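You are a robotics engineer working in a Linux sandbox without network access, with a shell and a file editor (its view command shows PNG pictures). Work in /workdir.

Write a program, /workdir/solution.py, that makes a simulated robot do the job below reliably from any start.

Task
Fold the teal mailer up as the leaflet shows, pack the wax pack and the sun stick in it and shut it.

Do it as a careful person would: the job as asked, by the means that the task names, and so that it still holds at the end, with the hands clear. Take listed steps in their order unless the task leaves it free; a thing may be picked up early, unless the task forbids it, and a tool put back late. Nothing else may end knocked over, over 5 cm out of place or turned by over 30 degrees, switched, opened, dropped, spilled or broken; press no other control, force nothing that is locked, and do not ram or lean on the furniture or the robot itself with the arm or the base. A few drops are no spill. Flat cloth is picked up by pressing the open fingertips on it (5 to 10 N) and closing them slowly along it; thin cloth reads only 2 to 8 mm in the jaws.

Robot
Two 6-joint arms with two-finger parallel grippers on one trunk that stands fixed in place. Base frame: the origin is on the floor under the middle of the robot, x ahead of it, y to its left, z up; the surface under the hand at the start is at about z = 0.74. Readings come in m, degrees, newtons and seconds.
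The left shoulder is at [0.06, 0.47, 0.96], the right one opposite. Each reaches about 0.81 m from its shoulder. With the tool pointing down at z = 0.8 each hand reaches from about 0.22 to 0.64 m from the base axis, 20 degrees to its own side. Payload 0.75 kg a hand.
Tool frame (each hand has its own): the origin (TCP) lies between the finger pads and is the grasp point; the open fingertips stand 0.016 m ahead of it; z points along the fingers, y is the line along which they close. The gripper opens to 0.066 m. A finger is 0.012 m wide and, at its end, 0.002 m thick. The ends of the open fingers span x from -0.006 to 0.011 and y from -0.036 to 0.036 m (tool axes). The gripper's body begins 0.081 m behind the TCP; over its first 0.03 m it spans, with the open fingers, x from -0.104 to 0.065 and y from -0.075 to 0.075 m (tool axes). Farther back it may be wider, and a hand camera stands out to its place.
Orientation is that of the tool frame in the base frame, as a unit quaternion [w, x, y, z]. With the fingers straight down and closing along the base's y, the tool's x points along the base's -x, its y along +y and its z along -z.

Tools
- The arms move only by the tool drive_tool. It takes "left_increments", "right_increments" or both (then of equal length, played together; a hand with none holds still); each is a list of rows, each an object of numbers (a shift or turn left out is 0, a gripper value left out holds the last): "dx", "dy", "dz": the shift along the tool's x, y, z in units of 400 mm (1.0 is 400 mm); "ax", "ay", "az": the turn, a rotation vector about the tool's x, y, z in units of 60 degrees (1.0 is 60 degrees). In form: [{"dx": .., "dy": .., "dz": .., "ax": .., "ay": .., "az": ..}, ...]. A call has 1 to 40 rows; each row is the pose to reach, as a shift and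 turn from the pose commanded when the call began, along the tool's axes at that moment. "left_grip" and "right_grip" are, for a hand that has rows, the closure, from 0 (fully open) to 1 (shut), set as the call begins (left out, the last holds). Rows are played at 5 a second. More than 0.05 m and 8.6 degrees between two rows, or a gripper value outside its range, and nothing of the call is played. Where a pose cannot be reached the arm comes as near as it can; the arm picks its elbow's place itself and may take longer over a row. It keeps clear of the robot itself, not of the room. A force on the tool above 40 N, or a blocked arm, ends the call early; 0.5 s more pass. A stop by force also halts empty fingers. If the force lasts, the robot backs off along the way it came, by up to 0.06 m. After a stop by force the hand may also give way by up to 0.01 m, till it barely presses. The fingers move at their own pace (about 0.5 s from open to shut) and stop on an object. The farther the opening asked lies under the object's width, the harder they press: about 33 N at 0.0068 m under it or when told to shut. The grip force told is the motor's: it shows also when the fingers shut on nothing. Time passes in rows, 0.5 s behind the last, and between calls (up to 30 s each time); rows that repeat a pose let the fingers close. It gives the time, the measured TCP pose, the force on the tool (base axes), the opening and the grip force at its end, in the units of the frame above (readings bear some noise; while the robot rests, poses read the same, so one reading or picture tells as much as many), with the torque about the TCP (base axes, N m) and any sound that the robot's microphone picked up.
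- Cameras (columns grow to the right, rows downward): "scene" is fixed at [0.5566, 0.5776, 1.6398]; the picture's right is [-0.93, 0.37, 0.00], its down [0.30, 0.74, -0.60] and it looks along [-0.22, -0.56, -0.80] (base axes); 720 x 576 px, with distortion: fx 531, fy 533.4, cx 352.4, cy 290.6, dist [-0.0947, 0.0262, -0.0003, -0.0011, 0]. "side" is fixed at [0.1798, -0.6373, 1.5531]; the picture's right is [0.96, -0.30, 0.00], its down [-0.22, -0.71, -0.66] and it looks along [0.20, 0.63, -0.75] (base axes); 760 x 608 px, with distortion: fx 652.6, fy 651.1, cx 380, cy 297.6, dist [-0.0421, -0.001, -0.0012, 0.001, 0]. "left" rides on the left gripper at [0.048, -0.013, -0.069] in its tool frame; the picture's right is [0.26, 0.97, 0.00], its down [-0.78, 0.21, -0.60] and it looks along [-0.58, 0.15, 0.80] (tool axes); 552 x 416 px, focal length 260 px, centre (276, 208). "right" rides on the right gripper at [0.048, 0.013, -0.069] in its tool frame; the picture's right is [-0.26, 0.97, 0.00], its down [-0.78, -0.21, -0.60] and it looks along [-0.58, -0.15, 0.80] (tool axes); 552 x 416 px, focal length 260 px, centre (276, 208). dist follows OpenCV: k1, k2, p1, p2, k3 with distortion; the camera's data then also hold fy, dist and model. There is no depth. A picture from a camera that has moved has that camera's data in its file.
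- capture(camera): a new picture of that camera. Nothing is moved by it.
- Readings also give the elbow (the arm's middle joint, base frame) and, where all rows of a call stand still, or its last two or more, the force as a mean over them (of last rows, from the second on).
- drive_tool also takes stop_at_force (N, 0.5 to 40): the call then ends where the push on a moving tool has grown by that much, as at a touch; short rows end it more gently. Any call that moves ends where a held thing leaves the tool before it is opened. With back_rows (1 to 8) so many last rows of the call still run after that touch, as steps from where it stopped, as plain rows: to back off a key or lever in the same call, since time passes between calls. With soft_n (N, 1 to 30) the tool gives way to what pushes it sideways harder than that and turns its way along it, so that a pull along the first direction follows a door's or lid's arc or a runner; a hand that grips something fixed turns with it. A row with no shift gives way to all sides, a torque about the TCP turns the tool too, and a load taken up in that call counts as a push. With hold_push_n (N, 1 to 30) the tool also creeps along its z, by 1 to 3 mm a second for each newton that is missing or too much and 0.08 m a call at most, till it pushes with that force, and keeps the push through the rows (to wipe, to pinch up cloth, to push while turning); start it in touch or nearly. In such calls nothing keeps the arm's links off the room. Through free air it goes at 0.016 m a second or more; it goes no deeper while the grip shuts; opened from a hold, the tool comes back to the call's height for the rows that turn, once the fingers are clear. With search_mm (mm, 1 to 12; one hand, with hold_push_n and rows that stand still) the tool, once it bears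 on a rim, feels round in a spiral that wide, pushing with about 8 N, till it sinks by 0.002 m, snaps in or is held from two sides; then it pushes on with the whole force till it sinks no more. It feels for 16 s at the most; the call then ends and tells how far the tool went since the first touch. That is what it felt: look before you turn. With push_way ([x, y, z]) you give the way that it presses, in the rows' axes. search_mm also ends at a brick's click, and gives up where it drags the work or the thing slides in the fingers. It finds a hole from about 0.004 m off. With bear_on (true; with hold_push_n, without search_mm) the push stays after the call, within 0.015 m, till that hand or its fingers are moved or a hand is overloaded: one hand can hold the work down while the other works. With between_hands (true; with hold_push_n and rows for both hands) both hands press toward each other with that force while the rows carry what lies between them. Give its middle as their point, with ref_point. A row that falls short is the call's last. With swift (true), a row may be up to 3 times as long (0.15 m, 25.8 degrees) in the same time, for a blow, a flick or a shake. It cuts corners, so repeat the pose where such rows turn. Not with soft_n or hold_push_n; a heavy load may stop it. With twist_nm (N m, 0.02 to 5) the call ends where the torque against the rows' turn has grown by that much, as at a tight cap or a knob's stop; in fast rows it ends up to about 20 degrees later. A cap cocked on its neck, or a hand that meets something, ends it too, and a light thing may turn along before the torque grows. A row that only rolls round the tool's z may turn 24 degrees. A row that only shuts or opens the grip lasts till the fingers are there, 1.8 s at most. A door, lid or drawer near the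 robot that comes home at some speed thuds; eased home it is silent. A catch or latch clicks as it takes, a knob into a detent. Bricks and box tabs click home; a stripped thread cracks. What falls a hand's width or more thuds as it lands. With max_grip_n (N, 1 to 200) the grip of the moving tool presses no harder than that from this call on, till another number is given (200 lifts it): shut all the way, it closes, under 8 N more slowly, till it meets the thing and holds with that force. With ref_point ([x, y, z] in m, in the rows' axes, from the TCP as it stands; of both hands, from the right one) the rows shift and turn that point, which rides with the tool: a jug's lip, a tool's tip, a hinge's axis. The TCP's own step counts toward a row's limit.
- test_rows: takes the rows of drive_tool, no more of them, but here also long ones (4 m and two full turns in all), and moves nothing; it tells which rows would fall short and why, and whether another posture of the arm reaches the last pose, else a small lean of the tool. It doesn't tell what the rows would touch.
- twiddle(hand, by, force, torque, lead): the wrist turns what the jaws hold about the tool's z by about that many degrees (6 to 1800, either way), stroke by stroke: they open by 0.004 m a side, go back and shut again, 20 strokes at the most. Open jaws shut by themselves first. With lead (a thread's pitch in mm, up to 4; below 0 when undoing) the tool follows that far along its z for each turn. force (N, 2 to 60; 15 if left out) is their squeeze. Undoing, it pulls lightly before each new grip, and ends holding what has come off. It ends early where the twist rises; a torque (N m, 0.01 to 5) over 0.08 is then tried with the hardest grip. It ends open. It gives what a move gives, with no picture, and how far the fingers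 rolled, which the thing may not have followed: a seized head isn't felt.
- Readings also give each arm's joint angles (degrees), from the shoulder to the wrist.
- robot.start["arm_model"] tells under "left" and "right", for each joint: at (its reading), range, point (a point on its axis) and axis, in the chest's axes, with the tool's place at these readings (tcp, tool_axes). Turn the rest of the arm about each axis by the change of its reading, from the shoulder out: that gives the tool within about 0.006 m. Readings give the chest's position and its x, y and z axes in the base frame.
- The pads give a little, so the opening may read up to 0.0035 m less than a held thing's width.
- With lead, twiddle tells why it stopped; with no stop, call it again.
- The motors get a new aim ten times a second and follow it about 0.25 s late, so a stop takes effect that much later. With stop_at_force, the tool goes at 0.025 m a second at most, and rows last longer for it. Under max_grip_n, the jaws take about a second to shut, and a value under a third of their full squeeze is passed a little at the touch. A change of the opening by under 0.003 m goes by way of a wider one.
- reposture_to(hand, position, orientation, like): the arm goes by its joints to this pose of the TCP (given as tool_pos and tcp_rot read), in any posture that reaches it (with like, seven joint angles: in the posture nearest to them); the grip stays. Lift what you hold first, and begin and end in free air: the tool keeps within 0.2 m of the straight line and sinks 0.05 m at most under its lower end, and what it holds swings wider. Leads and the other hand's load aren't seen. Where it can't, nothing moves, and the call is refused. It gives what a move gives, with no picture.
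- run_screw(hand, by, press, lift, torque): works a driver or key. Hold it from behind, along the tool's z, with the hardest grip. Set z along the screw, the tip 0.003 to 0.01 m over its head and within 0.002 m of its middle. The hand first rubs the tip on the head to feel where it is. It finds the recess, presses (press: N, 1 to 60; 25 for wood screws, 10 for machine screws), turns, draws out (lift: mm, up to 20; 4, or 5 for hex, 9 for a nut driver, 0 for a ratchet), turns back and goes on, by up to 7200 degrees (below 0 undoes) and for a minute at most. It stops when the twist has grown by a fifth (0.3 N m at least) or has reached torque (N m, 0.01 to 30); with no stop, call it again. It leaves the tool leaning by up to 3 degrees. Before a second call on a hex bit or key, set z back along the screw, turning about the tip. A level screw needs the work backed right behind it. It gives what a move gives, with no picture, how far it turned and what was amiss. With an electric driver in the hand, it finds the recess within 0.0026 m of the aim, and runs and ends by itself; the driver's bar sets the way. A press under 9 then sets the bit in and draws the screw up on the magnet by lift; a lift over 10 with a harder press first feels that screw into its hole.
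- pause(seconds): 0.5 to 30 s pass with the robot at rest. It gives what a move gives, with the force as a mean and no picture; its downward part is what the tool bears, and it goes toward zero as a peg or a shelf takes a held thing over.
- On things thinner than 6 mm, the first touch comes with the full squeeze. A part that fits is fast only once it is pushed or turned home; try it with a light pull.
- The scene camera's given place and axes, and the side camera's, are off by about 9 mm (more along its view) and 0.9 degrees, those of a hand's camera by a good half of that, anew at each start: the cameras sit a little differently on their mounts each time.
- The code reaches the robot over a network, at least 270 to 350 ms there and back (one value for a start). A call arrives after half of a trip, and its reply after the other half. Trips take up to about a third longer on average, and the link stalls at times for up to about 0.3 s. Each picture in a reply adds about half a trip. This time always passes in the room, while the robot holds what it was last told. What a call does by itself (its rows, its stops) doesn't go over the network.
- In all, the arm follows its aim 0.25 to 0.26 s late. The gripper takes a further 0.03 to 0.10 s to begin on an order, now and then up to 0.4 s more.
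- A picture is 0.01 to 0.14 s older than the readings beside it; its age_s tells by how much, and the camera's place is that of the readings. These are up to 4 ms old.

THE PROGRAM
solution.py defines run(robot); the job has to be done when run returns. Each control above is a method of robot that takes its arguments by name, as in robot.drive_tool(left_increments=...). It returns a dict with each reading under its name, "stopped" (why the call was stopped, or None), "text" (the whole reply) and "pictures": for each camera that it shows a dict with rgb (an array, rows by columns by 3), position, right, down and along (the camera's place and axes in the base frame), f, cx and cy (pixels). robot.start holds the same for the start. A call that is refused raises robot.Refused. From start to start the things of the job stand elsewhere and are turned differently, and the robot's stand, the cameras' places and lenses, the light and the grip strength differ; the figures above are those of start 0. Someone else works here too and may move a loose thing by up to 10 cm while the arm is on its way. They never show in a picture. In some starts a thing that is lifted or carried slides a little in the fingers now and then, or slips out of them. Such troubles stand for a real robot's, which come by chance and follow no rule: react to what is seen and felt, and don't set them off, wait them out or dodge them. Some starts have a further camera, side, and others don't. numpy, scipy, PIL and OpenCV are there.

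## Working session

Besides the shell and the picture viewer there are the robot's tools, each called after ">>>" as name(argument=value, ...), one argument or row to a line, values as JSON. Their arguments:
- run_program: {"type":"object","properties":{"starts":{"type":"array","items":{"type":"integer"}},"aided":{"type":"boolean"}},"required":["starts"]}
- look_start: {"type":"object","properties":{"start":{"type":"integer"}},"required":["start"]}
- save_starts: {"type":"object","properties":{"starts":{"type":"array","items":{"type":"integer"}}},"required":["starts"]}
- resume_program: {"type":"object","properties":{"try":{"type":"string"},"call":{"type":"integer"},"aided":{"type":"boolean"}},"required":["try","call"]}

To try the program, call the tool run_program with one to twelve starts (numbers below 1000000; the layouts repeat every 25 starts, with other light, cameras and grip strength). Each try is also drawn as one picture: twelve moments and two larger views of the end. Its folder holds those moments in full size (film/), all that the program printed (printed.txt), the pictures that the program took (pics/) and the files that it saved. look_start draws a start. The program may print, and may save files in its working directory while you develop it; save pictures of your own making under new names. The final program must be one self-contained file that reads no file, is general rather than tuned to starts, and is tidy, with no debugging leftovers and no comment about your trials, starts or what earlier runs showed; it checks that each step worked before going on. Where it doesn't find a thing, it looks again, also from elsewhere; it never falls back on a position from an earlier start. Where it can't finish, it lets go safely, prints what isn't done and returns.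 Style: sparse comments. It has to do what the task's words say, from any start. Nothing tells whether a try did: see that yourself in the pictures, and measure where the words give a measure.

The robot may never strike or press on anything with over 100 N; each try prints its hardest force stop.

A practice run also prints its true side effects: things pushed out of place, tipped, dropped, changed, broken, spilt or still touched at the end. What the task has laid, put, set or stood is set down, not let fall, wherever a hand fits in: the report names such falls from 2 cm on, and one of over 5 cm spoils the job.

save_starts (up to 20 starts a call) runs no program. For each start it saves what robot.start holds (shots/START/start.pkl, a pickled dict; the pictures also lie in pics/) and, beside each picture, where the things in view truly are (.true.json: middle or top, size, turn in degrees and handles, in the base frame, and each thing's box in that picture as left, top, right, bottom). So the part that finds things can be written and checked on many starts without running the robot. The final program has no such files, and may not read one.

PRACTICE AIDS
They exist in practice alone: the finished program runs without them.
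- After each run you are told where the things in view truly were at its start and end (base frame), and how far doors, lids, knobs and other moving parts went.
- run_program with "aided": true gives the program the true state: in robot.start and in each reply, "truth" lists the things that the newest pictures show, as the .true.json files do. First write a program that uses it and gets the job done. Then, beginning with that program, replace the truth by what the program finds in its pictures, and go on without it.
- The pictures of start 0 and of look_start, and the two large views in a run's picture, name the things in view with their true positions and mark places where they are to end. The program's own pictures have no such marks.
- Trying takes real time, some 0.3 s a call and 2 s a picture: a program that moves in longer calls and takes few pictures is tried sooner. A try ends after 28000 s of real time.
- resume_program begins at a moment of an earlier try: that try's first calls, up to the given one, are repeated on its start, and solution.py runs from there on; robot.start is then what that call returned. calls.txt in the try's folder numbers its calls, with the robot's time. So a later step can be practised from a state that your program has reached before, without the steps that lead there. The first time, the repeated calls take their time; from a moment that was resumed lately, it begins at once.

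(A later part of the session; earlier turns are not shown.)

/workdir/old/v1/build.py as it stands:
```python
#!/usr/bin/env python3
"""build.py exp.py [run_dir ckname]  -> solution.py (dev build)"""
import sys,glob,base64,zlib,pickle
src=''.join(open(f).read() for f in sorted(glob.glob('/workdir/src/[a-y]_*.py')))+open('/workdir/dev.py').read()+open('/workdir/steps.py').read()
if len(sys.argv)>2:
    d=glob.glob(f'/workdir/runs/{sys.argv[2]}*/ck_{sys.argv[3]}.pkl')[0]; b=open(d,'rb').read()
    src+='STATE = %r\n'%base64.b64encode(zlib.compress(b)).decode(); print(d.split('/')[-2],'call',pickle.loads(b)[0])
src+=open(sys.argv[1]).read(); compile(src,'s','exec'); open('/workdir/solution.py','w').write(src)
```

```bash
cd /workdir; cat src/d_zmailer.py; cat dev.py build.py x1.py
```

```text
def first_hits(poses, eye, P):
    """How far along the rays from `eye` through the points the nearest panel lies, in units of their lengths."""
    back = inv(poses)
    start = back[:, None, :3, :3] @ eye + back[:, None, :3, 3]
    way = (P - eye) @ back[:, :3, :3].transpose(0, 2, 1)
    t = (CARD / 2 * MM - start[..., 2]) / (way[..., 2] + 1e-12)
    hit = (t > 0) & (panel_at(start + t[..., None] * way) == np.arange(len(poses))[:, None])
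    return np.where(hit, t, np.inf).min(0)


def seen_rim(picture, C, poses):
    """The rim points that can show as edges: indices, places, pixels and outward normals in the picture."""
    R, eye = poses[RIM_PANEL, :3, :3], C[:3, 3]
    P = np.einsum('nij,nj->ni', R, RIM_POINT) + poses[RIM_PANEL, :3, 3]
    outward, face = np.einsum('nij,nj->ni', R, RIM_NORMAL), R[:, :, 2]
    distance = np.linalg.norm(P - eye, axis=1)
    facing = np.sum((eye - P) * face, 1) / distance
    uv = picture.project(P, C)
    ok = ((P - eye) @ C[:3, 2] > 0.03) & np.all((uv > 4) & (uv < np.array(picture.rgb.shape[1::-1]) - 5), 1)
    ok &= np.abs(facing) * 0.04 / distance * picture.focal[0] > 3
    ok &= first_hits(poses, eye, P - 2 * MM * outward) > 1 - 4 * MM / distance
    behind = first_hits(poses, eye, P + 3 * MM * outward)
    ok &= np.isinf(behind) | (RIM_CUT & (behind > 1 + 4 * MM / distance) & (distance < 0.4))
    P = P[ok] + np.sign(facing[ok, None]) * face[ok] * 0.9 * MM
    if not ok.any():
        return ok, P, P[:, :2], P[:, :2]
    return (ok, P, *picture.normals(P, np.cross(face[ok], outward[ok]), outward[ok], C))


class Mailer:
    """Where the mailer lies and how far each crease is folded."""

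    def __init__(self, frame):
        self.frame = frame
        self.folds = dict.fromkeys(HINGES, 0.0)
        self.held = set()

    def hold(self, folds):
        """Creases that a clamp or a latch keeps at these angles."""
        self.folds.update(folds)
        self.held |= set(folds)

    def fit(self, pictures, worked):
        before = dict(self.folds)
        self.folds.update(worked)
        self.match_outline(pictures, before)
        self.match_edges(pictures, worked)

    def match_outline(self, pictures, before):
        """Rough search for the place and the creases at which the panels cover the most teal and the least table."""
        votes, teal = [], 0
        for picture in pictures:
            seen = colours(picture.rgb, picture.wood)
            area = (np.linalg.norm(picture.pose[:3, 3] - self.frame[:3, 3]) / picture.focal[0] / MM) ** 2
            votes.append((seen['teal'] - seen['wood']) * area)
            teal += seen['teal'].sum() * area

        def score(v, folds=self.folds, without=None):
            poses = panel_poses(on_table(*v), folds)
            sheets = [place(T, PANELS[name][3]) for T, name in zip(poses, PANELS) if not hangs_on(name, without)]
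            return sum(outline_score(picture, vote, sheets) for picture, vote in zip(pictures, votes))

        def surprise(name, angle):
            beyond = abs(angle - np.clip(angle, *sorted((before[name], self.folds[name]))))
            return 8 * min(abs(angle - self.folds[name]), 30) + 12 * np.clip(beyond - 15, 0, 60)

        def refined(v, rounds):
            folds = dict(self.folds)
            for _ in range(rounds):
                for name in (name for name in HINGES if name not in self.held):
                    angles = [a for a in self.folds[name] + np.arange(-140, 141, 7.0) if -25 < a < 140]
                    folds[name] = max(angles, key=lambda a: score(v, {**folds, name: a}) - surprise(name, a))
                v, best = climb(partial(score, folds=folds), v, (6 * MM, 6 * MM, 3), 3)
            return best - 4 * sum(surprise(*fold) for fold in folds.items()), v, folds
        start = np.r_[self.frame[:2, 3], yaw_of(self.frame)]
        found = [refined(climb(score, start, (8 * MM, 8 * MM, 4), 3)[0], 1)]
        self.quality = found[0][0] / teal
        if found[0][0] < 0.75 * teal:
            shifts = np.arange(-120, 121, 40) * MM
            seeds = [start + (x, y, yaw) for x in shifts for y in shifts for yaw in range(-60, 61, 20)]
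            found.append(refined(start, 2))
            for rough in (score, partial(score, without='back')):
                places = [climb(rough, seed, (16 * MM, 16 * MM, 8), 3) for seed in [start] + sorted(seeds, key=rough)[-3:]]
                found.append(refined(max(places, key=lambda match: match[1])[0], 2))
        _, v, self.folds = max(found, key=lambda match: match[0])
        self.frame = on_table(*v)

    def match_edges(self, pictures, worked):
        """Gauss-Newton on the frame, the creases and a small slack of each camera."""
        count = 6 + len(HINGES)
        slack = {True: [1.5 * MM] * 3 + [0.005] * 3, False: [MM] * 3 + [0.001] * 3}
        doubts = [0.1 if name in self.held else 12 if name in worked else 5 for name in HINGES]
        spread = np.r_[5 * MM, 5 * MM, MM, 0.01, 0.01, 0.1, np.radians(doubts),
                       np.ravel([slack[picture.camera in HANDS] for picture in pictures])]
        v, start = np.zeros(len(spread)), np.array([self.folds[name] for name in HINGES])
        for reach in (8, 8, 6, 6, 4, 4, 2.5, 2.5):
            frame = pose(self.frame[:3, 3] + v[:3], turn(v[3:6]) @ self.frame[:3, :3])
            folds = dict(zip(HINGES, start + np.degrees(v[6:count])))
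            poses = panel_poses(frame, folds)
            points = np.array([place(T, panel[1]) for T, panel in zip(poses, PANELS.values())])[1:]
            axes = np.array([T[:3, :3] @ panel[2] for T, panel in zip(poses, PANELS.values())])[1:]
            H, g = np.diag(spread ** -2), -v / spread ** 2
            for index, picture in enumerate(pictures):
                own = slice(count + 6 * index, count + 6 * index + 6)
                C = pose(picture.pose[:3, 3] + v[own][:3], turn(v[own][3:]) @ picture.pose[:3, :3])
                ok, P, uv, n = seen_rim(picture, C, poses)
                if not ok.any():
                    continue
                slope = np.stack([np.sum((picture.project(P + MM * e, C) - uv) * n, 1) for e in np.eye(3)], 1) / MM
                scale = np.maximum(np.linalg.norm(slope, axis=1) * MM, 0.6)
                seen, found = picture.edges(uv, n, int(np.ceil(reach * min(scale.max(), 3))), greenness, is_teal, is_warm)
                miss = np.sum((seen - uv) * n, 1)
                J = np.zeros((len(P), len(v)))
                J[:, :3], J[:, 3:6] = slope, np.cross(P - frame[:3, 3], slope)
                J[:, 6:count] = np.sum(np.cross(axes, P[:, None] - points) * slope[:, None], 2) * RIM_HINGES[ok]
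                J[:, own] = -np.c_[slope, np.cross(P - C[:3, 3], slope)]
                weight = found * np.maximum(1 - (miss / scale / reach) ** 2, 0) ** 2 / (2 * scale) ** 2
                H, g = H + J.T @ (weight[:, None] * J), g + J.T @ (weight * miss)
            v = v + np.linalg.solve(H, g)
        self.frame = on_table(*(self.frame[:2, 3] + v[:2]), yaw_of(self.frame) + np.degrees(v[5]))
        self.folds = dict(zip(HINGES, start + np.degrees(v[6:count])))


# ---- development only ----
import pickle, base64, zlib, sys, time
np.set_printoptions(precision=1, suppress=True, linewidth=170)
NAMES = {'front wall': ('F', 'front'), 'back wall': ('B', 'back'), 'lid': ('Lid', 'lid'), 'tuck flap': ('Tk', 'tuck')}
for _h in HANDS:
    for _n, _k, _p in (('front ear', 'fe', 'front ear'), ('back ear', 'be', 'back ear'), ('outer wall', 'o', 'outer'), ('wall top', 't', 'top'), ('inner wall', 'i', 'inner'), ('lid wing', 'w', 'wing')):
        NAMES[_h + ' ' + _n] = (_h[0] + _k, _h + ' ' + _p)
SHORT = {p: k for k, p in NAMES.values()}
USE_TRUTH = False; WATCH = []; STOP = None; LOG = []; LAST = {}; OUT = open('full.txt', 'w')
_print = print
def note(*a): _print(*a, file=OUT, flush=True)
def say(*a): _print(*a); note(*a)
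def where(depth=2):
    f = sys._getframe(depth)
    while f.f_code.co_name in ('call', 'drive', 'move', 'go', '_go', 'spy_go', 'grip', 'settle', 'bear', 'lift', 'together', 'spy_observe'): f = f.f_back
    return f'{f.f_code.co_name}:{f.f_lineno}'
class Spy:
    def __init__(s, robot, calls=0):
        s.robot = robot; s.start = robot.start; s.Refused = robot.Refused; s.calls = calls; s.truth = {}; s.shots = 0; s.clock = 0
    def __getattr__(s, name):
        def call(**kw):
            r = getattr(s.robot, name)(**kw); s.calls += 1; s.clock = r.get('clock', s.clock)
            if name == 'capture':
                s.shots += 1
                for t in r.get('truth') or []: s.truth[t['name']] = t
            else:
                s.truth = {}
                if r['stopped']: (note if 'left the tool' in r['stopped'] else say)(f'   [{s.calls}] STOP', where(), r['stopped'][:150])
                if r.get('heard'): note(f'   [{s.calls}] HEARD', where(), r['heard'])
            return r
        return call
def true_mailer(T):
    m = T.get('teal mailer')
    return (on_table(m['centre'][0], m['centre'][1], m['yaw'] + 90) if m else None), {NAMES[n[12:]][1]: t['now'] for n, t in T.items() if 'now' in t}
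def xyz(F): return f'{F[0, 3] * 1000:.0f} {F[1, 3] * 1000:.0f} {yaw_of(F):.0f}'
def light(p): return {k: v for k, v in p.__dict__.items() if k != 'rgb'}
_observe = Job.observe
def spy_observe(job, worked=None):
    before = (job.frame.copy(), dict(job.folds)); t0 = time.time(); _observe(job, worked); spy = job.rig.robot
    F, K = true_mailer(spy.truth); tag = where()
    LOG.append(dict(kind='observe', tag=tag, call=spy.calls, shot=spy.shots, before=before, worked=worked, pictures=[light(p) for p in job.pictures], truth=dict(spy.truth), after=(job.frame.copy(), dict(job.folds))))
    pickle.dump(LOG, open('obs.pkl', 'wb'))
    err = ''
    if F is not None:
        e = inv(F) @ job.frame; err = f' || err {e[0, 3] * 1000:.1f} {e[1, 3] * 1000:.1f} {yaw_of(e):.1f} ' + ' '.join(f'{SHORT[k]}{job.folds[k] - v:+.0f}' for k, v in K.items() if abs(job.folds[k] - v) > 5)
    if USE_TRUTH:
        job.folds.update(K); err = err if USE_TRUTH > 1 else ''
        if F is not None: job.mailer.frame = F
    K = {**job.folds, **K}; shown = {k: v for k, v in K.items() if abs(v - LAST.get(k, 0)) > 3}; LAST.update(shown)
    note(f'[{spy.calls}] {tag}', ' '.join(f'{SHORT[k]}={v:.0f}' for k, v in shown.items()), '|', xyz(job.frame if F is None else F), err)
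Job.observe = spy_observe
_find = Item.find
def spy_find(item, pictures):
    ok = _find(item, pictures); spy = JOB[0].rig.robot; t = spy.truth.get(item.name)
    LOG.append(dict(kind='item', name=item.name, call=spy.calls, shot=spy.shots, pictures=[light(p) for p in pictures], truth=dict(spy.truth), frame=JOB[0].frame.copy()))
    err = ''
    if t and ok:
        T = on_table(*t['centre'][:2], t['yaw']); e = inv(T) @ item.frame; err = f"|| err {e[0, 3] * 1000:.1f} {e[1, 3] * 1000:.1f} {wrap(2 * yaw_of(e)) / 2:.1f} z={t['centre'][2]} tilt={t['tilt']} box: {xyz(inv(JOB[0].frame) @ T)}"
    note(f'   [{spy.calls}] {item.name} {item.match:.2f}', xyz(item.frame) if ok else 'NOT FOUND', err)
    return ok
Item.find = spy_find
_go = Hand.go
SPLIT = 99; CAMS = None
def spy_go(hand, *way, **options):
    tag = where()
    if tag.split(':')[0] not in WATCH: return _go(hand, *way, **options)
    for i in range(0, len(way), SPLIT):
        _go(hand, *way[i:i + SPLIT], **(options if i + SPLIT >= len(way) else {k: v for k, v in options.items() if k not in ('hold', 'within')}))
        job = hand.job; s = [1, hand.side, 1]; spy = job.rig.robot
        line = f'     [{spy.calls}] {tag} {hand.name[0]} tip {hand.tip()}{fingers(hand)} miss {job.rig.miss(hand.name) @ job.frame[:3, :3] * s / MM} f {np.round(hand.arm.force @ job.frame[:3, :3] * s)} w {hand.arm.width / MM:.1f}'
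        for c in CAMS or (hand.name, 'scene'): job.rig.look(c)
        F, K = true_mailer(spy.truth); shown = {k: v for k, v in K.items() if abs(v - LAST.get(k, 0)) > 3}; LAST.update(shown)
        note(line, ' '.join(f'{SHORT[k]}={v:.0f}' for k, v in shown.items()), '|', '' if F is None else xyz(F) + '/' + str(spy.truth['teal mailer']['tilt']))
Hand.go = spy_go
JOB = []; FINGERS = False
def fingers(hand):
    if not FINGERS: return ''
    P = place(inv(hand.job.frame) @ hand.arm.now, TIP + np.outer([1, -1], [0, hand.arm.width / 2, 0])) / MM * [1, hand.side, 1]
    return f' low {P[P[:, 2].argmin()]}'
def checkpoint(job, index):
    rig = job.rig
    st = dict(calls=rig.robot.calls, index=index, rig={k: v for k, v in rig.__dict__.items() if k not in ('robot', 'arms', 'views')}, arms={h: a.__dict__ for h, a in rig.arms.items()},
              mailer=job.mailer.__dict__, items=[i.frame for i in job.items], job={k: v for k, v in job.__dict__.items() if k not in ('rig', 'hands', 'left', 'right', 'items', 'mailer', 'pictures')})
    pickle.dump(st, open(f'ck_{index}.pkl', 'wb'))
def restore(robot):
    st = pickle.loads(zlib.decompress(base64.b64decode(STATE)))
    rig = Rig.__new__(Rig); rig.__dict__.update(st['rig']); rig.robot = Spy(robot, st['calls']); rig.arms = {}; rig.views = []
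    for h, d in st['arms'].items(): rig.arms[h] = Arm.__new__(Arm); rig.arms[h].__dict__.update(d)
    real = globals()['Rig']; globals()['Rig'] = lambda robot: rig; job = Job(robot); globals()['Rig'] = real
    job.mailer.__dict__.update(st['mailer']); job.mailer.held = set(job.mailer.held); job.__dict__.update(st['job'])
    for i, f in zip(job.items, st['items']): i.frame = f
    return job, st['index']
class Done(Exception): pass
_attempt = Job.attempt
COUNT = [0, 0]
def spy_attempt(job, what, *a, **k):
    index = COUNT[0]; COUNT[0] += 1
    if index < COUNT[1]: return True
    checkpoint(job, index); note(f'== {index} {what} (call {job.rig.robot.calls}, {job.rig.robot.clock:.0f} s)')
    if STOP is not None and index >= STOP: raise Done
    return _attempt(job, what, *a, **k)
Job.attempt = spy_attempt
def print(*a): say(f'[{JOB[0].rig.robot.calls}]', *a)
def run(robot):
    job, COUNT[1] = restore(robot) if 'STATE' in globals() else (Job(Spy(robot)), 0)
    JOB.append(job)
    try: work(job)
    except Done: pass
    say('calls', job.rig.robot.calls, 'clock', job.rig.robot.clock, ' '.join(f'{SHORT[k]}={v:.0f}' for k, v in {**job.folds, **LAST}.items()))
def ck_before(*names):
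    for name in names:
        def wrapped(job, *a, f=globals()[name], name=name, **k):
            tag = name + ''.join(x.name[0] for x in a if hasattr(x, 'name')) + ''.join(str(x) for x in a if isinstance(x, int))
            checkpoint(job, tag); note(f'   ck {tag} {job.rig.robot.calls}'); return f(job, *a, **k)
        globals()[name] = wrapped
def resume(robot):
    job, _ = restore(robot); JOB.append(job); return job
def once(): _attempt.__defaults__ = (1,)
#!/usr/bin/env python3
"""build.py final | build.py 'python settings' [run_prefix index] -> solution.py"""
import sys,glob,base64,zlib,pickle
src=''.join(open(f).read() for f in sorted(glob.glob('/workdir/src/[a-z]_*.py')))
if sys.argv[1]!='final':
    src+=open('/workdir/dev.py').read()
    if len(sys.argv)>2:
        d=glob.glob(f'/workdir/runs/{sys.argv[2]}*/ck_{sys.argv[3]}.pkl')[0]; b=open(d,'rb').read()
        src+='STATE = %r\n'%base64.b64encode(zlib.compress(b)).decode(); print(d.split('/')[-2],'call',pickle.loads(b)['calls'])
    src+=(open(sys.argv[1]).read() if sys.argv[1].endswith('.py') else sys.argv[1])+'\n'
compile(src,'s','exec'); open('/workdir/solution.py','w').write(src)
WATCH=["shut_lid"]; CAMS=["scene","side"]; once(); SPLIT=1
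_restore = restore
def restore(robot):
    job, i = _restore(robot); return job, 12
```

```bash
cd /workdir; cat lg.py dry.py clear.py smoke.py mm.py vis.py; ls runs | tail -20
```

```text
#!/usr/bin/env python3
"""lg.py run from to: compact log"""
import sys,glob,re
for run in sys.argv[1].split(','):
    d=sorted(glob.glob(f'/workdir/runs/{run}'))or sorted(glob.glob(f'/workdir/runs/{run}*')); d=d[-1]; a,b=(int(sys.argv[2]),int(sys.argv[3])) if len(sys.argv)>3 else (0,99)
    on=a==0; out=[]; last=None
    for l in open(d+'/full.txt'):
        l=re.sub(r' +',' ',l.strip())
        if l.startswith('== '):
            i=int(l.split()[1]); on=a<=i<=b
            if on: out.append('\n='+l.split()[1])
            continue
        if not on or l.startswith('ck ') or l.startswith('calls'): continue
        if re.match(r'\[\d+\] (sun|wax)',l) and '-i' not in sys.argv: continue
        l=re.sub(r'\(the readings.*|; the commanded.*','',l); l=re.sub(r':\d{3,4}','',l)
        if 'a move was stopped' in l: continue
        l=l.replace('the force on the tool passed its limit at','').replace('stopped in ','')
        m=re.match(r'(.*?) ?\| ([-\d]+) ([-\d]+) ([-\d]+)(?:/(\d+))? ?(?:\|\| err (\S+) (\S+) (\S+) ?(.*))?$',l)
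        if m:
            p=tuple(map(int,m.groups()[1:4])); l=m[1]
            if last is None or max(abs(x-y) for x,y in zip(p,last))>2: l+=' @%d,%d,%d'%p; last=p
            if m[5] and int(m[5])>2: l+=' tilt'+m[5]
            if m[6] and (max(abs(float(m[6])),abs(float(m[7])))>3.5 or abs(float(m[8]))>1.5): l+=f' E{m[6]},{m[7]},{m[8]}'
            if m[9]:
                big=[x for x in m[9].split() if int(re.search(r'\d+$',x)[0])>(14 if re.match(r'[lr][fb]e',x) else 7)]
                if big: l+=' !'+','.join(big)
        out.append(('\n ' if ' tip ' in l else '')+l)
    print(d.split('/')[-1],' '.join(out))
#!/usr/bin/env python3
"""dry.py starts... : kinematic dry run: reach, joint limits, clearances."""
import sys, itertools, collections, cv2
exec(open('/workdir/load.py').read()); exec(open('/workdir/src/z_run.py').read())
from scipy.spatial import cKDTree
SRC = ''.join(open(f).read() for f in sorted(glob.glob('/workdir/src/[a-z]_*.py'))).split('\n')
def box(x, y, z, step=9):
    return np.array(list(itertools.product(*[np.linspace(a, b, max(2, int(abs(b - a) / step) + 1)) for a, b in (x, y, z)])))
def shell(x, y, z):
    P = box(x, y, z); return P[np.any((P == P.min(0)) | (P == P.max(0)), 1)]
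CL = {}
def cloud(hand, w):
    w = round(w)
    if (hand, w) in CL: return CL[hand, w]
    s = 1 if hand == 'left' else -1; P = {}; F = []
    for z in np.linspace(12, -72, 14):
        t = min(1, (17 - z) / 62)
        for x in np.linspace(-1.4 - 23.6 * t, 8.8 + 21.2 * t, 2 + int(4 * t)):
            for y in np.linspace(5.4 * t, 2 + 28 * t, 2): F += [(x, w / 2 + y, z), (x, -w / 2 - y, z)]
    P['finger'] = np.array(F); P['rail'] = shell((-20, 30), (-77, 77), (-98, -72)); P['body'] = shell((-25, 30), (-35, 35), (-190, -98))
    P['cam'] = shell((40, 68), (-s * 13 - 12, -s * 13 + 12), (-92, -68)); P['stalk'] = shell((-110, -60), (-22, 22), (-135, -90))
    CL[hand, w] = np.vstack(list(P.values())) * MM, np.concatenate([[k] * len(v) for k, v in P.items()]); return CL[hand, w]
CP = {}
for n, (*_, o) in PANELS.items():
    c = np.float32(o[:, :2] / MM); lo, hi = c.min(0), c.max(0)
    P = [(x, y) for x in np.arange(lo[0], hi[0], 6) for y in np.arange(lo[1], hi[1], 6) if cv2.pointPolygonTest(c, (float(x), float(y)), False) >= 0]
    P += [a + t * (b - a) for a, b in zip(c, np.roll(c, -1, 0)) for t in np.arange(0, 1, 5 / np.linalg.norm(b - a))]
    CP[n] = np.c_[np.array(P), np.full(len(P), 1.3)] * MM
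LABEL = np.concatenate([[n] * len(P) for n, P in CP.items()])
WARN = collections.defaultdict(list); CARDCHECK = '-c' in sys.argv
def drive(self, paths, **o):
    self.robot.calls += (len(next(iter(self.subdivided(paths).values()))) + 39) // 40; self.robot.rows += len(next(iter(paths.values())))
    f = sys._getframe(1)
    while f.f_code.co_name in ('move', 'go', 'grip', 'settle', 'bear', 'lift', 'together'): f = f.f_back
    tag = f'{f.f_code.co_name}:{f.f_lineno}' + (f'<{f.f_back.f_code.co_name}:{f.f_back.f_lineno}' if f.f_code.co_name in ('aside', 'press_down', 'prise_up') else '')
    tree = None
    if CARDCHECK:
        T = panel_poses(job.frame, job.folds); card = np.vstack([place(t, P) for t, P in zip(T, CP.values())]); up = card[:, 2] > 0.748
        if up.any(): tree = cKDTree(card[up])
    for h, a in self.arms.items():
        if h + '_grip' in o:
            a.width = max(0.002, 0.066 * (1 - o[h + '_grip']))
            if o.get('max_grip_n') == 20: held[:] = [min(job.items, key=lambda i: gap(i.frame, a.now)[0])]; a.width = held[0].size[1]
    W = {}; C = {h: cloud(h, a.width / MM) for h, a in self.arms.items()}
    def worst(k, v, info, lim):
        if v < lim and (k not in W or v < W[k][0]): W[k] = (round(float(v)), info)
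    n = len(next(iter(paths.values())))
    for i in [*range(1, n - 1, 2), n - 1]:
        pts = {}
        for h, a in self.arms.items():
            if h in paths:
                q = a.aimed if i == n - 1 or np.any(np.abs(a.push) > 8) else paths[h][i]; a.q = q
                m = np.degrees(np.minimum(q - a.range[:, 0], a.range[:, 1] - q)); worst('limit', m.min(), int(m.argmin()), 4)
                worst('singular', abs(np.degrees(q[4])), '', 15)
            P = pts[h] = place(a.now, C[h][0]); names = C[h][1]
            if h in paths:
                d = np.where(names == 'finger', 1, P[:, 2] - 0.74); worst('table', d.min() / MM, names[d.argmin()], 4)
                d = np.maximum(P[:, 0] - 0.178, P[:, 2] - 0.835); worst('platform', d.min() / MM, names[d.argmin()], 12)
                if P[:, 0].max() > 0.53:
                    d = leaf.query(P[:, :2] - np.outer(P[:, 2] - 0.74, [0.3, 0]), distance_upper_bound=0.05)[0]; worst('leaflet', d.min() / MM, names[d.argmin()], 18)
                if f.f_code.co_name not in ('pick', 'park', 'pack', 'release'):
                    for it in job.items:
                        d = np.linalg.norm(np.maximum(np.abs(place(inv(it.frame), P) - [0, 0, 0.01]) - it.size / 2, 0), axis=1); worst('item', d.min() / MM, names[d.argmin()], 12)
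                if tree:
                    d, j = tree.query(P, distance_upper_bound=0.006)
                    for k in np.nonzero(d < 0.006)[0]: worst(f'{names[k]}-{LABEL[up][j[k]]}', d[k] / MM, '', 6)
        if gap(self.arms['left'].now, self.arms['right'].now)[0] < 0.3:
            d, j = cKDTree(pts['left']).query(pts['right'], distance_upper_bound=0.03)
            if d.min() < 1: worst('hands', d.min() / MM, C['left'][1][j[d.argmin()]] + '/' + C['right'][1][d.argmin()], 22)
    for h in paths: a = self.arms[h]; a.q = a.aimed.copy(); a.told = a.chain(a.q)[0]
    for k, v in W.items(): WARN[tag, k].append((v[0], S, str(v[1])))
_latch = latch_side
def latch_side(job, hand, clicks): _latch(job, hand, clicks); job.rig.clicks += 1
Rig.drive = drive; Job.let_set = lambda *a: None; Rig.look = lambda *a: None; held = []
def observe(job, worked=None):
    job.folds.update(worked or {}); job.pictures = [0]
    if worked and 'right front ear' in worked: job.folds.update(front=69, back=62)
Job.observe = observe; Item.find = lambda *a: True
def release(job, hand, width):
    it = held[0]; tip = place(hand.arm.goal, TIP); y = hand.arm.goal[:3, 1]; it.frame = on_table(*tip[:2], np.degrees(np.arctan2(y[1], y[0])) + 90); hand.grip(width)
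def survey(job):
    job.rig.move(*map(stand_back, job.hands.values()), speed=200, spin=40, swing=True)
    above = on_table(np.clip(blank[0, 3], 0.36, 0.39), np.clip(blank[1, 3], -0.05, 0.05), 0)
    for hand in job.hands.values():
        for point, angles in SURVEY: hand.go(hand.at(point, angles, frame=above), speed=200, spin=40, swing=True)
        hand.go(stand_back(hand), speed=200, spin=40, swing=True)
    job.mailer = Mailer(blank); job.surveyed = True
def attempt(job, what, step, done):
    try: step()
    except Trouble as t:
        tb = t.__traceback__; chain = []
        while tb: chain.append(f'{tb.tb_frame.f_code.co_name}:{tb.tb_lineno}'); tb = tb.tb_next
        print(S, 'TROUBLE', what, t, chain[1:-2]); job.rig.carrying = False
    if what.startswith('raising the back'): job.xb = job.frame[0, 3]
    return True
Job.attempt = attempt
for S in [int(a) for a in sys.argv[1:] if a[0] != '-'] or range(25):
    class R: start = start(S); Refused = Exception; calls = 0; rows = 0
    job = Job(R()); T = truth(S); m = T['teal mailer']; blank = on_table(*m['centre'][:2], m['yaw'] + 90)
    P = [Picture(c, d) for c, d in R.start['pictures'].items() if c in ('scene', 'side')]
    for p in P: p.wood = wood_tint(p)
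    job.leaflet = find_leaflet(P); leaf = cKDTree(job.leaflet)
    for it in job.items: it.frame = on_table(*T[it.name]['centre'][:2], T[it.name]['yaw'])
    for name, step, done in stages(job): job.attempt(name, step, done)
    print(S, f'xb={job.xb:.3f}', job.rig.robot.calls, job.rig.robot.rows, end='; ', flush=True)
print()
for (tag, k), v in WARN.items(): v.sort(); print(f'{tag} {k} {v[0][0]} {v[0][2]}', sorted({s for _, s, _ in v}) if len({s for _, s, _ in v}) < 9 else f'x{len({s for _, s, _ in v})} worst {v[0][1]}')
"""Clearance helpers for pose searches."""
import sys; sys.argv = sys.argv[:1] + ['0.4', '0', '0']
src = open('/workdir/dry.py').read()
exec(src[:src.index('def drive(')])
globals().update({k: v for k, v in ns.items() if not k.startswith('__') and k not in ('expect',)})
RIG, _ = ns['restore'](type('R', (), dict(start={}, Refused=Exception))())
def card(names, **folds):
    T = panel_poses({LONG.get(k, k): v for k, v in folds.items()})
    return cKDTree(np.vstack([place(T[n], P) for n, P in CP.items() if any(k in n for k in names)]) / MM)
I = np.eye(4)
CL = {w: cloud('left', w) for w in (0, 20, 30, 40, 52, 66)}
def pts(point, A, w=0, finger=0):
    return place(at(I, 'left', point, A, finger)[0], CL[w][0]) / MM, CL[w][1]
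def joints(point, A, finger=0, x=0.40):
    arm = RIG.arms['left']
    try: return np.degrees(arm.solve(at(on_table(x, 0, 0), 'left', point, A, finger)[0], np.radians([-40, 30, 110, -60, 40, -40.])))
    except Trouble: return None
#!/usr/bin/env python3
import os,sys,pickle,json,glob,runpy,numpy as np
st=pickle.load(open('/workdir/shots/6/start.pkl','rb')); os.chdir('/workdir/tmp')
T=json.load(open(glob.glob('/workdir/shots/6/pics/*side.true.json')[0])); T=T if isinstance(T,list) else T['things']
ns=runpy.run_path('/workdir/solution.py'); g=ns['run'].__globals__
class R:
    start=st; Refused=KeyError; n=0
    def capture(s,camera): return {**st,'truth':T}
    def drive_tool(s,**k):
        s.n+=1; json.dumps(k)
        if s.n>int(sys.argv[1] if len(sys.argv)>1 else 60): print('smoke ok'); os._exit(0)
        return {**st,'stopped':None,'text':''}
    pause=drive_tool
ns['run'](R())
#!/usr/bin/env python3
"""mm.py run n [cols] [width] [pattern] [skip]: last n pictures; fixed-camera ones are cropped round the mailer."""
import sys,glob,json,cv2,numpy as np
run=sorted(glob.glob(f'/workdir/runs/{sys.argv[1]}*'))[-1]; a=sys.argv[2:]+[None]*5
n=int(a[0]); cols=int(a[1] or 4); W=int(a[2] or 400); pat=a[3] or ''; skip=int(a[4] or 0)
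fs=[f for f in sorted(glob.glob(run+'/pics/*.png'),key=lambda f:int(f.split('/')[-1].split('_')[0])) if any(p in f.split('/')[-1] for p in pat.split(','))]; fs=fs[len(fs)-n-skip:len(fs)-skip] if len(fs)>=n+skip else fs
T=[]
for f in fs:
    im=cv2.imread(f); name=f.split('/')[-1][:-4]
    if 'scene' in name or 'side' in name:
        d=json.load(open(f[:-4]+'.json')); p=np.array([0.39,0,0.8])-d['position']; z=p@d['along']
        c=np.array([p@d['right'],p@d['down']])/z*d['f']+[d['cx'],d['cy']]; w=0.56/z*d['f']
        M=np.array([[W/w,0,W/2-c[0]*W/w],[0,W/w,W*3/8-c[1]*W/w]]); im=cv2.warpAffine(im,M,(W,W*3//4),flags=cv2.INTER_CUBIC)
    else: im=cv2.resize(im,(W,W*3//4),interpolation=cv2.INTER_AREA)
    im=np.uint8(255*(im/255.)**0.7); cv2.putText(im,name,(2,12),0,0.45,(0,255,255),1); T.append(im)
while len(T)%cols: T.append(T[0]*0)
cv2.imwrite('/workdir/tmp/m.png',np.vstack([np.hstack(T[i:i+cols]) for i in range(0,len(T),cols)]))
exec(open('/workdir/load.py').read())
import re,sys
exec(re.search(r"NAMES = \{'front wall.*?SHORT = .*?\n",open('/workdir/dev.py').read(),re.S).group(0))
def true_mailer(T):
    m = T.get('teal mailer')
    return (on_table(m['centre'][0], m['centre'][1], m['yaw'] + 90) if m else None), {NAMES[n[12:]][1]: t['now'] for n, t in T.items() if 'now' in t}
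def records(run,kind='observe'):
    d=sorted(glob.glob(f'/workdir/runs/{run}*'))[-1]; L=pickle.load(open(d+'/obs.pkl','rb'))
    fs=sorted(glob.glob(d+'/pics/*.png'),key=lambda f:int(f.split('/')[-1].split('_')[0])); meta=[json.load(open(f[:-4]+'.json')) for f in fs]
    off=len(fs)-max(r['shot'] for r in L)
    for r in L:
        if r['kind']!=kind: continue
        def pics(r=r):
            P=[]
            for q in r['pictures']:
                c=[i for i,(f,m) in enumerate(zip(fs,meta)) if f.endswith(q['camera']+'.png') and np.abs(np.array(m['position'])-q['told'][:3,3]).max()<2e-4 and i<r['shot']+first]
                p=Picture.__new__(Picture); p.__dict__.update(q); p.rgb=cv2.GaussianBlur(cv2.imread(fs[c[-1]])[...,::-1].astype(np.float32),(0,0),0.7); P.append(p)
            return P
        first=sum(f.split('/')[-1].startswith('000_') for f in fs)
        r['pics']=pics; yield r
def draw(p,frame,folds,W=400):
    im=np.uint8(255*(np.clip(p.rgb[...,::-1],0,255)/255)**0.75).copy(); ok,P,uv,n=seen_rim(p,p.pose,panel_poses(frame,folds))
    if p.camera in HANDS: M=np.array([[W/552,0,0],[0,W/552,0]])
    else:
        c=p.project(frame[:3,3]+[0.02,0,0.04]); k=W/(0.5*p.focal[0]/np.linalg.norm(p.pose[:3,3]-frame[:3,3])); M=np.array([[k,0,W/2-k*c[0]],[0,k,W*3/8-k*c[1]]])
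    im=cv2.warpAffine(im,M,(W,W*3//4),flags=cv2.INTER_CUBIC)
    for u in uv@M[:,:2].T+M[:,2]: cv2.circle(im,tuple(np.int32(np.round(u))),1,(0,0,255),-1)
    return im
if __name__=='__main__':
    for run in sys.argv[1].split(','):
        t0=time.time(); n=0; E=[]; off=None; SL=[]
        for r in records(run):
            if len(sys.argv)>2 and str(r['call']) not in sys.argv[2].split(','): continue
            F,K=true_mailer(r['truth']); m=Mailer(r['before'][0]); m.folds=dict(r['before'][1]); P=r['pics']()
            m.fit(P,r['worked'] or {}); n+=1; SL.append(m.quality)
            if len(sys.argv)>2: E.append(np.hstack([draw(p,m.frame,m.folds) for p in P]))
            if F is None: continue
            if off is None: off=(m.frame[:3,3]-F[:3,3])*(len(sys.argv)<3)
            e=inv(shifted(F,off))@m.frame; bad=' '.join(f'{SHORT[k]}{m.folds[k]:.0f}({v:.0f})' for k,v in K.items() if abs(m.folds[k]-v)>6)
            if bad or np.hypot(*e[:2,3])>2.2*MM or abs(yaw_of(e))>1.2 or E: print(r['call'],f'{m.quality:.2f}',r['tag'].split(':')[0],f'{e[0,3]*1e3:.1f} {e[1,3]*1e3:.1f} {yaw_of(e):.1f}',bad)
        print(run,n,'fits',round((time.time()-t0)/n,1),'s each; quality',np.sort(np.round(SL,2)).tolist())
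        if E: cv2.imwrite('/workdir/tmp/m.png',np.vstack(E))
048_start3
049_start3
049_start6
050_start3
051_start3
052_start3
052_start6
053_start3
054_start3
055_start3
055_start6
055_start9
056_start3
057_start3
058_start0
058_start12
058_start17
058_start31
058_start44
058_start58
```

```bash
cd /workdir; ./lg.py 058_start0,058_start12,058_start17,058_start31,058_start44,058_start58 3 12; ls start0/pics; ls runs/058_start31 | head -50
```

```text
058_start0 
=3 [83] stroke @354,15,-5 [90] raise_wall [104] lift_wall rbe=6 [118] lift_wall B=22 rbe=11 !ri+9 [133] raise_wall B=81 rbe=-1 rw=-4 @345,16,-8 
=4 [146] stroke B=76 @402,6,0 [153] raise_wall [166] lift_wall lfe=18 ri=3 [181] lift_wall F=22 [202] raise_wall F=86 lfe=-2 rfe=-8 
=5 [209] fold_ears [224] fold_ears B=62 lbe=98 [236] fold_ears F=74 lfe=94 
=6 [244] fold_ears [259] fold_ears rbe=102 !lfe-16 [273] fold_ears rfe=96 
=7 [282] fold_side [293] clamp_front F=89 rt=-4 @387,3,-1 [304] push_back_upright B=73 @392,6,2 [322] fold_side ro=43 rt=5 [341] fold_side li=3 ro=90 rt=72 ri=107 rfe=89 rbe=89 !ri-9,rt+13 [353] fold_side B=69 @391,4,-1 !rt+20,ri-11 [364] clamp_front !ri-11,rt+21 [375] push_back_upright rw=8 @394,9,2 !ri-12,rt+22 [380] STOP roll_side row 7 (right hand):  40 N  [392] attempt @405,17,2 !rt+24,ri-15 [400] fold_side rfe=94 !rt+25,ri-16 [412] clamp_front ro=52 rt=88 ri=65 rfe=89 rbe=86 @399,16,1 !ri+25 [423] push_back_upright B=81 rt=60 [428] STOP roll_side row 5 (right hand):  40 N  [440] attempt B=78 rt=45 ri=56 rfe=96 rbe=98 @411,24,3 [440] Not done: folding the right side; folding the left side; packing the sun stick; packing the wax pack; folding the wings and the tuck; shutting the lid
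058_start12 
=3 [97] stroke @391,-59,68 E-3.9,-2.4,0.2 [108] stroke @359,-12,11 E0.7,-4.3,-0.6 [119] stroke @364,-2,3 E1.5,-3.9,-0.6 [126] raise_wall E1.0,-4.4,-0.6 [141] lift_wall rbe=6 E1.0,-4.9,-0.6 [141] raising the back wall: the right back ear stayed flat [153] attempt E1.1,-4.9,-0.6 [160] raise_wall E1.1,-5.2,-0.6 [175] lift_wall rbe=23 E0.7,-5.1,-0.6 [190] lift_wall B=20 Tk=8 lw=4 E2.0,-4.2,-0.8 [205] raise_wall B=16 Tk=0 lw=0 rbe=38 E2.0,-4.7,0.2 [212] raise_wall E0.9,-4.2,0.2 [227] raise_wall B=84 lbe=-17 rbe=-5 rw=6 E2.1,-4.4,-0.1 
=4 [240] stroke @391,1,-5 E1.6,-3.7,0.2 [251] stroke @401,4,-4 [258] raise_wall E0.8,-3.8,0.3 [272] lift_wall lfe=24 E1.5,-4.8,0.2 [286] lift_wall F=23 E1.7,-4.1,-0.1 [307] raise_wall F=84 lfe=0 @405,2,-3 E1.5,-4.3,-0.1 
=5 [314] fold_ears E0.8,-4.6,-0.0 [329] fold_ears B=68 lfe=13 lbe=98 E2.1,-4.3,-0.1 [343] fold_ears F=72 lfe=100 E1.3,-4.0,-0.0 
=6 [351] fold_ears E1.3,-3.6,-0.1 [365] fold_ears li=3 rbe=103 E1.8,-4.6,-0.0 [377] fold_ears rfe=96 E1.2,-4.2,-0.1 
=7 [386] fold_side E1.1,-4.5,-0.0 [398] clamp_front F=90 B=72 @384,2,-3 E1.9,-4.4,-0.6 [409] push_back_upright B=90 rw=12 E1.4,-5.1,-0.3 [417] STOP lift_side row 4 (right hand):  40 N  [429] attempt F=83 rt=3 E0.9,-4.3,-0.1 [436] fold_side E0.9,-4.4,-0.0 [445] clamp_front F=88 rw=9 E1.2,-4.6,0.2 [459] fold_side B=78 ro=43 @381,4,-3 E1.6,-4.1,0.2 [478] fold_side ro=52 rt=45 ri=66 rfe=89 rbe=87 E1.0,-5.1,-0.3 !ri+26,rbe+19,rt+8 [490] fold_side F=83 @378,1,-3 E1.0,-3.7,0.1 !ri+27,rbe+19 [499] clamp_front F=88 @373,1,-3 E0.8,-3.9,0.1 !ri+27,rbe+19 [510] push_back_upright B=88 rw=14 E1.1,-3.8,0.3 !ri+27,rbe+19 [515] STOP roll_side row 5 (right hand):  40 N  [527] attempt F=83 ri=55 rfe=96 rbe=103 rw=10 @377,8,-1 E2.0,-3.7,-0.4 !ri+40 [527] Not done: folding the right side; folding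 the left side; packing the sun stick; packing the wax pack; folding the wings and the tuck; shutting the lid
058_start17 
=3 [101] stroke @419,44,-121 [112] stroke @399,67,-56 [123] stroke @349,12,-4 [130] raise_wall [143] lift_wall lbe=8 [158] lift_wall B=23 lbe=12 [173] raise_wall B=86 lbe=-12 rbe=-14 
=4 [186] stroke @394,6,-7 [197] stroke @399,5,-9 [208] stroke @408,4,-2 [215] raise_wall [230] lift_wall lfe=7 [244] lift_wall F=22 lfe=12 [265] raise_wall F=88 lfe=-4 rfe=-9 
=5 [272] fold_ears [287] fold_ears B=68 lbe=103 !F-12 [301] fold_ears F=75 lfe=97 
=6 [309] fold_ears [324] fold_ears rbe=101 [338] fold_ears rfe=95 
=7 [347] fold_side F=72 [358] clamp_front F=90 @392,2,-3 [369] push_back_upright B=80 @399,7,2 [386] fold_side ro=43 rt=5 ri=6 [398] HEARD latch_side click [400] STOP latch_side row 5 (right hand):  40 N  [412] attempt lt=14 lw=-13 ro=90 rt=82 ri=99 rfe=89 rbe=89 @375,-145,-1 E34.0,38.5,-53.0 !ro-43,ri-78,rfe-18,rt-77,F-36,B-18,rw+35,Lid+8,lo+75 [420] fold_side Tk=24 lt=0 lw=87 rfe=108 @399,-396,-156 E31.8,-0.0,-158.5 !F-111,ri-82,ro-104,rt-80,rbe-84,lfe-84,B+13,Lid+13,rw+57,lo+94,lt+19 [420] folding the right side: the left hand cannot reach [ 0.2 -0.4 0.9] [429] attempt B=114 Tk=0 lw=1 rfe=89 rw=57 E25.9,3.6,-160.0 !lw+86,lt+19,ro-91,lo+117,ri-98,lfe-88,rt-96,Lid+81,F-95,rfe+18,rbe-91 [435] fold_side F=12 Lid=86 E34.2,5.1,-163.6 !lw+86,lt+19,rfe+33,lo+118,ro-76,lfe-87,ri-98,rt-96,rbe-98 [435] folding the right side: the left hand cannot reach [ 0.2 -0.4 0.9] [447] attempt B=63 rw=66 E42.6,9.8,-164.1 !lw+86,rfe+33,lt+19,ro-69,ri-96,lo+120,lfe-88,rt-95,rbe-98 [447] Not done: folding the right side; folding the left side; packing the sun stick; packing the wax pack; folding the wings and the tuck; shutting the lid
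058_start31 
=3 [107] stroke @369,0,-3 [114] raise_wall [126] lift_wall lbe=5 E-0.9,4.2,0.3 [126] raising the back wall: the left back ear stayed flat [138] attempt E-1.3,4.0,0.3 [145] raise_wall E-1.6,4.2,0.2 [160] lift_wall lbe=8 [175] lift_wall B=20 lbe=12 !F+16,B-10 [175] raising the back wall: the back wall stayed flat [187] attempt E-1.3,3.6,0.5 [194] raise_wall E-1.9,4.2,0.4 [209] raise_wall B=85 Lid=4 lbe=-15 rbe=-15 @366,0,-2 
=4 [222] stroke @409,1,-1 E-1.2,3.9,-0.0 [229] raise_wall E-1.7,3.6,-0.1 [243] lift_wall lfe=8 [256] lift_wall F=21 lfe=12 [277] raise_wall F=87 lfe=-2 rfe=-6 @412,-1,-1 
=5 [284] fold_ears [299] fold_ears B=68 lbe=103 !F-12 [313] fold_ears F=72 lfe=97 
=6 [321] fold_ears Tk=3 E-1.2,4.1,0.4 [336] fold_ears lfe=94 rbe=101 E-1.2,4.6,0.5 [350] fold_ears rfe=101 
=7 [359] fold_side E-1.6,3.7,0.5 [371] clamp_front F=91 B=72 @396,0,-1 [382] push_back_upright B=90 Tk=-0 @399,0,0 E-1.2,3.6,0.5 [402] fold_side ro=42 rt=5 ri=7 E-0.1,5.0,0.3 [410] HEARD latch_side click [417] fold_side ro=90 rt=82 ri=97 rfe=90 rbe=90 E-0.0,3.8,0.8 
=8 [430] fold_side F=88 E-1.0,4.3,0.4 [441] clamp_front E-0.6,4.1,0.4 [461] fold_side lo=44 lt=5 li=7 lbe=108 E-0.3,4.5,0.1 [469] HEARD latch_side click [476] fold_side lo=90 lt=82 li=97 lfe=90 lbe=90 @401,-3,-1 E0.5,4.0,0.7 
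=9 [484] pack [492] seek [500] seek 
=10 [531] pack 
=11 [562] fold_flaps F=92 E-0.8,3.7,0.7 [610] fold_flaps Lid=0 Tk=66 lw=104 rw=80 @407,-10,1 E-0.2,3.7,0.3 !rw+27 [637] fold_flaps lw=92 @419,-12,9 [645] fold_flaps [674] fold_flaps lw=104 rw=83 @427,-40,13 !rw+30 [705] fold_flaps lw=94 rw=90 
=12 [714] shut_lid [737] shut_lid Lid=92 Tk=88 !ro-9 [737] The mailer is folded, packed and shut.
058_start44 
=3 [85] stroke @403,40,-87 [96] stroke @365,6,-7 E1.1,3.9,0.5 [103] raise_wall E0.9,3.8,0.5 [118] lift_wall lbe=5 E1.7,4.0,0.5 [118] raising the back wall: the left back ear stayed flat [130] attempt E1.0,3.9,0.6 [137] raise_wall E0.8,4.2,0.5 [152] lift_wall lbe=29 E2.0,3.7,0.6 [167] lift_wall B=22 E2.0,4.1,0.5 [182] raise_wall B=86 lbe=-10 rbe=-19 
=4 [195] stroke @380,4,-11 [206] stroke @409,1,-3 E1.7,3.8,0.6 [213] raise_wall E1.2,4.0,0.6 [228] lift_wall lfe=11 E1.6,4.1,0.5 [242] lift_wall F=22 [263] raise_wall F=87 B=83 lfe=-2 rfe=-6 @413,0,-3 E1.5,4.1,0.4 
=5 [270] fold_ears [285] fold_ears B=71 lbe=103 !F-13 [298] fold_ears F=73 lfe=98 E1.5,3.8,0.3 
=6 [306] fold_ears E1.2,4.5,0.3 [321] fold_ears rbe=101 E1.5,3.6,0.4 [336] fold_ears B=67 rfe=95 E0.9,3.6,0.3 
=7 [345] fold_side [356] clamp_front F=90 B=72 @399,2,-2 E1.3,3.7,-0.1 [367] push_back_upright B=91 @402,5,-1 [382] fold_side ro=41 ri=12 [390] HEARD latch_side click [397] fold_side ro=90 rt=88 ri=91 rfe=90 rbe=90 E2.5,3.8,0.8 
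=8 [410] fold_side F=84 E1.2,3.8,0.5 [421] clamp_front F=89 @394,4,-1 E1.7,3.6,0.3 [438] fold_side lo=42 li=10 [446] HEARD latch_side click [453] fold_side lo=90 lt=87 li=93 lfe=90 lbe=90 E1.4,3.8,0.6 
=9 [461] pack 
=10 [489] pack 
=11 [522] fold_flaps E2.4,3.6,-0.2 [564] fold_flaps Tk=67 lw=104 rw=80 @400,2,0 E2.8,3.6,0.5 [579] fold_flaps lw=90 E2.5,3.9,0.4 [586] fold_flaps E2.5,3.9,0.4 [613] fold_flaps lw=104 rw=83 @405,-22,5 [628] fold_flaps lw=91 E3.0,3.8,0.6 !rw+16 
=12 [636] shut_lid [643] STOP shut_lid row 5 (left hand): the held thing left the tool [653] shut_lid Lid=91 Tk=88 rt=95 ri=84 rw=89 !rt-13,ri+14,F+10 [653] The mailer is folded, packed and shut.
058_start58 
=3 [89] stroke @410,-65,47 [100] stroke @402,-46,30 [111] stroke @389,-34,21 [122] stroke @368,-16,8 [133] stroke @360,-10,3 [140] raise_wall [148] STOP prise_up row 9 (left hand):  40 N  [160] attempt [167] raise_wall [182] lift_wall lbe=5 [182] raising the back wall: the left back ear stayed flat [194] attempt [201] raise_wall [216] lift_wall lbe=18 [231] lift_wall B=22 ri=4 [246] raise_wall B=83 Lid=8 lbe=-15 ri=0 rbe=-18 
=4 [259] stroke @366,-6,1 [270] stroke @394,-5,-3 [281] stroke @397,-3,-4 [288] raise_wall [303] lift_wall lfe=20 [316] lift_wall F=20 ri=4 [336] raise_wall F=85 lfe=-3 ri=0 @401,-6,-5 
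=5 [343] fold_ears [354] fold_ears B=70 lbe=103 ri=5 !F-18,rbe+18 [367] fold_ears F=72 lfe=95 ri=0 
=6 [375] fold_ears [390] fold_ears li=5 rbe=103 [403] fold_ears li=1 rfe=95 
=7 [412] fold_side [420] clamp_front F=88 rt=-4 @387,-7,-5 [431] push_back_upright B=91 li=6 [450] fold_side B=70 ro=40 rt=5 ri=7 rw=26 @397,6,-1 !lt-9 [458] HEARD latch_side click [465] fold_side li=9 ro=90 rt=80 ri=99 rfe=89 rbe=89 @397,3,-2 !lt-9 
=8 [478] fold_side li=1 @387,-5,-5 !li+8,lt-8 [489] clamp_front lt=-7 @384,-4,-4 !li+8 [500] push_back_upright lw=7 @386,-7,-6 !li+8 [517] fold_side lo=42 lt=4 li=8 [525] HEARD latch_side click [532] fold_side lo=90 lt=80 li=99 lfe=89 lbe=90 [544] push_back_upright F=91 @384,-4,-3 
=9 [552] pack !lo-8 
=10 [580] pack 
=11 [610] fold_flaps [650] fold_flaps B=92 Lid=42 Tk=42 rw=7 @367,-10,-15 !rw+128,Lid-37 [653] folding the wings and the tuck: the right hand fell short [662] attempt F=86 B=70 Tk=1 !rw+125,Lid-21,Tk+36,B+12 [669] fold_flaps F=91 !rw+130,Tk+31 [716] fold_flaps @331,-2,-28 !rw+101,Tk+48 [719] folding the wings and the tuck: the right hand fell short [731] attempt !rw+115,Tk+48 [737] fold_flaps !rw+107,Lid-9,Tk+49 [766] fold_flaps F=59 Lid=52 rw=14 @299,9,-23 !rw+88 [770] folding the wings and the tuck: the right hand fell short [779] attempt !rw+112 [779] Not done: folding the wings and the tuck; shutting the lid
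000_left.json
000_left.png
000_right.json
000_right.png
000_scene.json
000_scene.png
000_side.json
000_side.png
calls.txt
ck_0.pkl
ck_1.pkl
ck_10.pkl
ck_11.pkl
ck_12.pkl
ck_2.pkl
ck_3.pkl
ck_4.pkl
ck_5.pkl
ck_6.pkl
ck_7.pkl
ck_8.pkl
ck_9.pkl
ck_lift_sidel.pkl
ck_lift_sider.pkl
ck_roll_sidel.pkl
ck_roll_sider.pkl
ck_shut_lid.pkl
film
film.png
full.txt
obs.pkl
pics
printed.txt
solution.py
```

```bash
cd /workdir; ls runs/058_start17/pics | tail -24 | tr '\n' ' '; sed -n 390,412p runs/058_start17/calls.txt | cut -c1-220; ./mm.py 058_start17 8 4 450 '' 16
```

```text
465_scene.json 465_scene.png 466_side.json 466_side.png 467_left.json 467_left.png 468_right.json 468_right.png 471_scene.json 471_scene.png 472_side.json 472_side.png 473_left.json 473_left.png 474_right.json 474_right.png 483_scene.json 483_scene.png 484_side.json 484_side.png 485_left.json 485_left.png 486_right.json 486_right.png 390 847.9 s pause
391 849.7 s drive_tool
392 851.6 s drive_tool
393 853.8 s drive_tool
394 856.1 s drive_tool
395 858.1 s drive_tool
396 860.2 s drive_tool
397 862.2 s drive_tool
398 864.5 s drive_tool
399 866.1 s drive_tool
400 867.9 s drive_tool
401 868.9 s drive_tool
402 870.5 s drive_tool
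403 873.3 s drive_tool
404 875.4 s drive_tool
405 876.4 s drive_tool
406 878.7 s drive_tool
407 882.0 s drive_tool
408 883.9 s drive_tool
409 884.2 s capture
410 884.6 s capture
411 885.1 s capture
412 885.6 s capture
```

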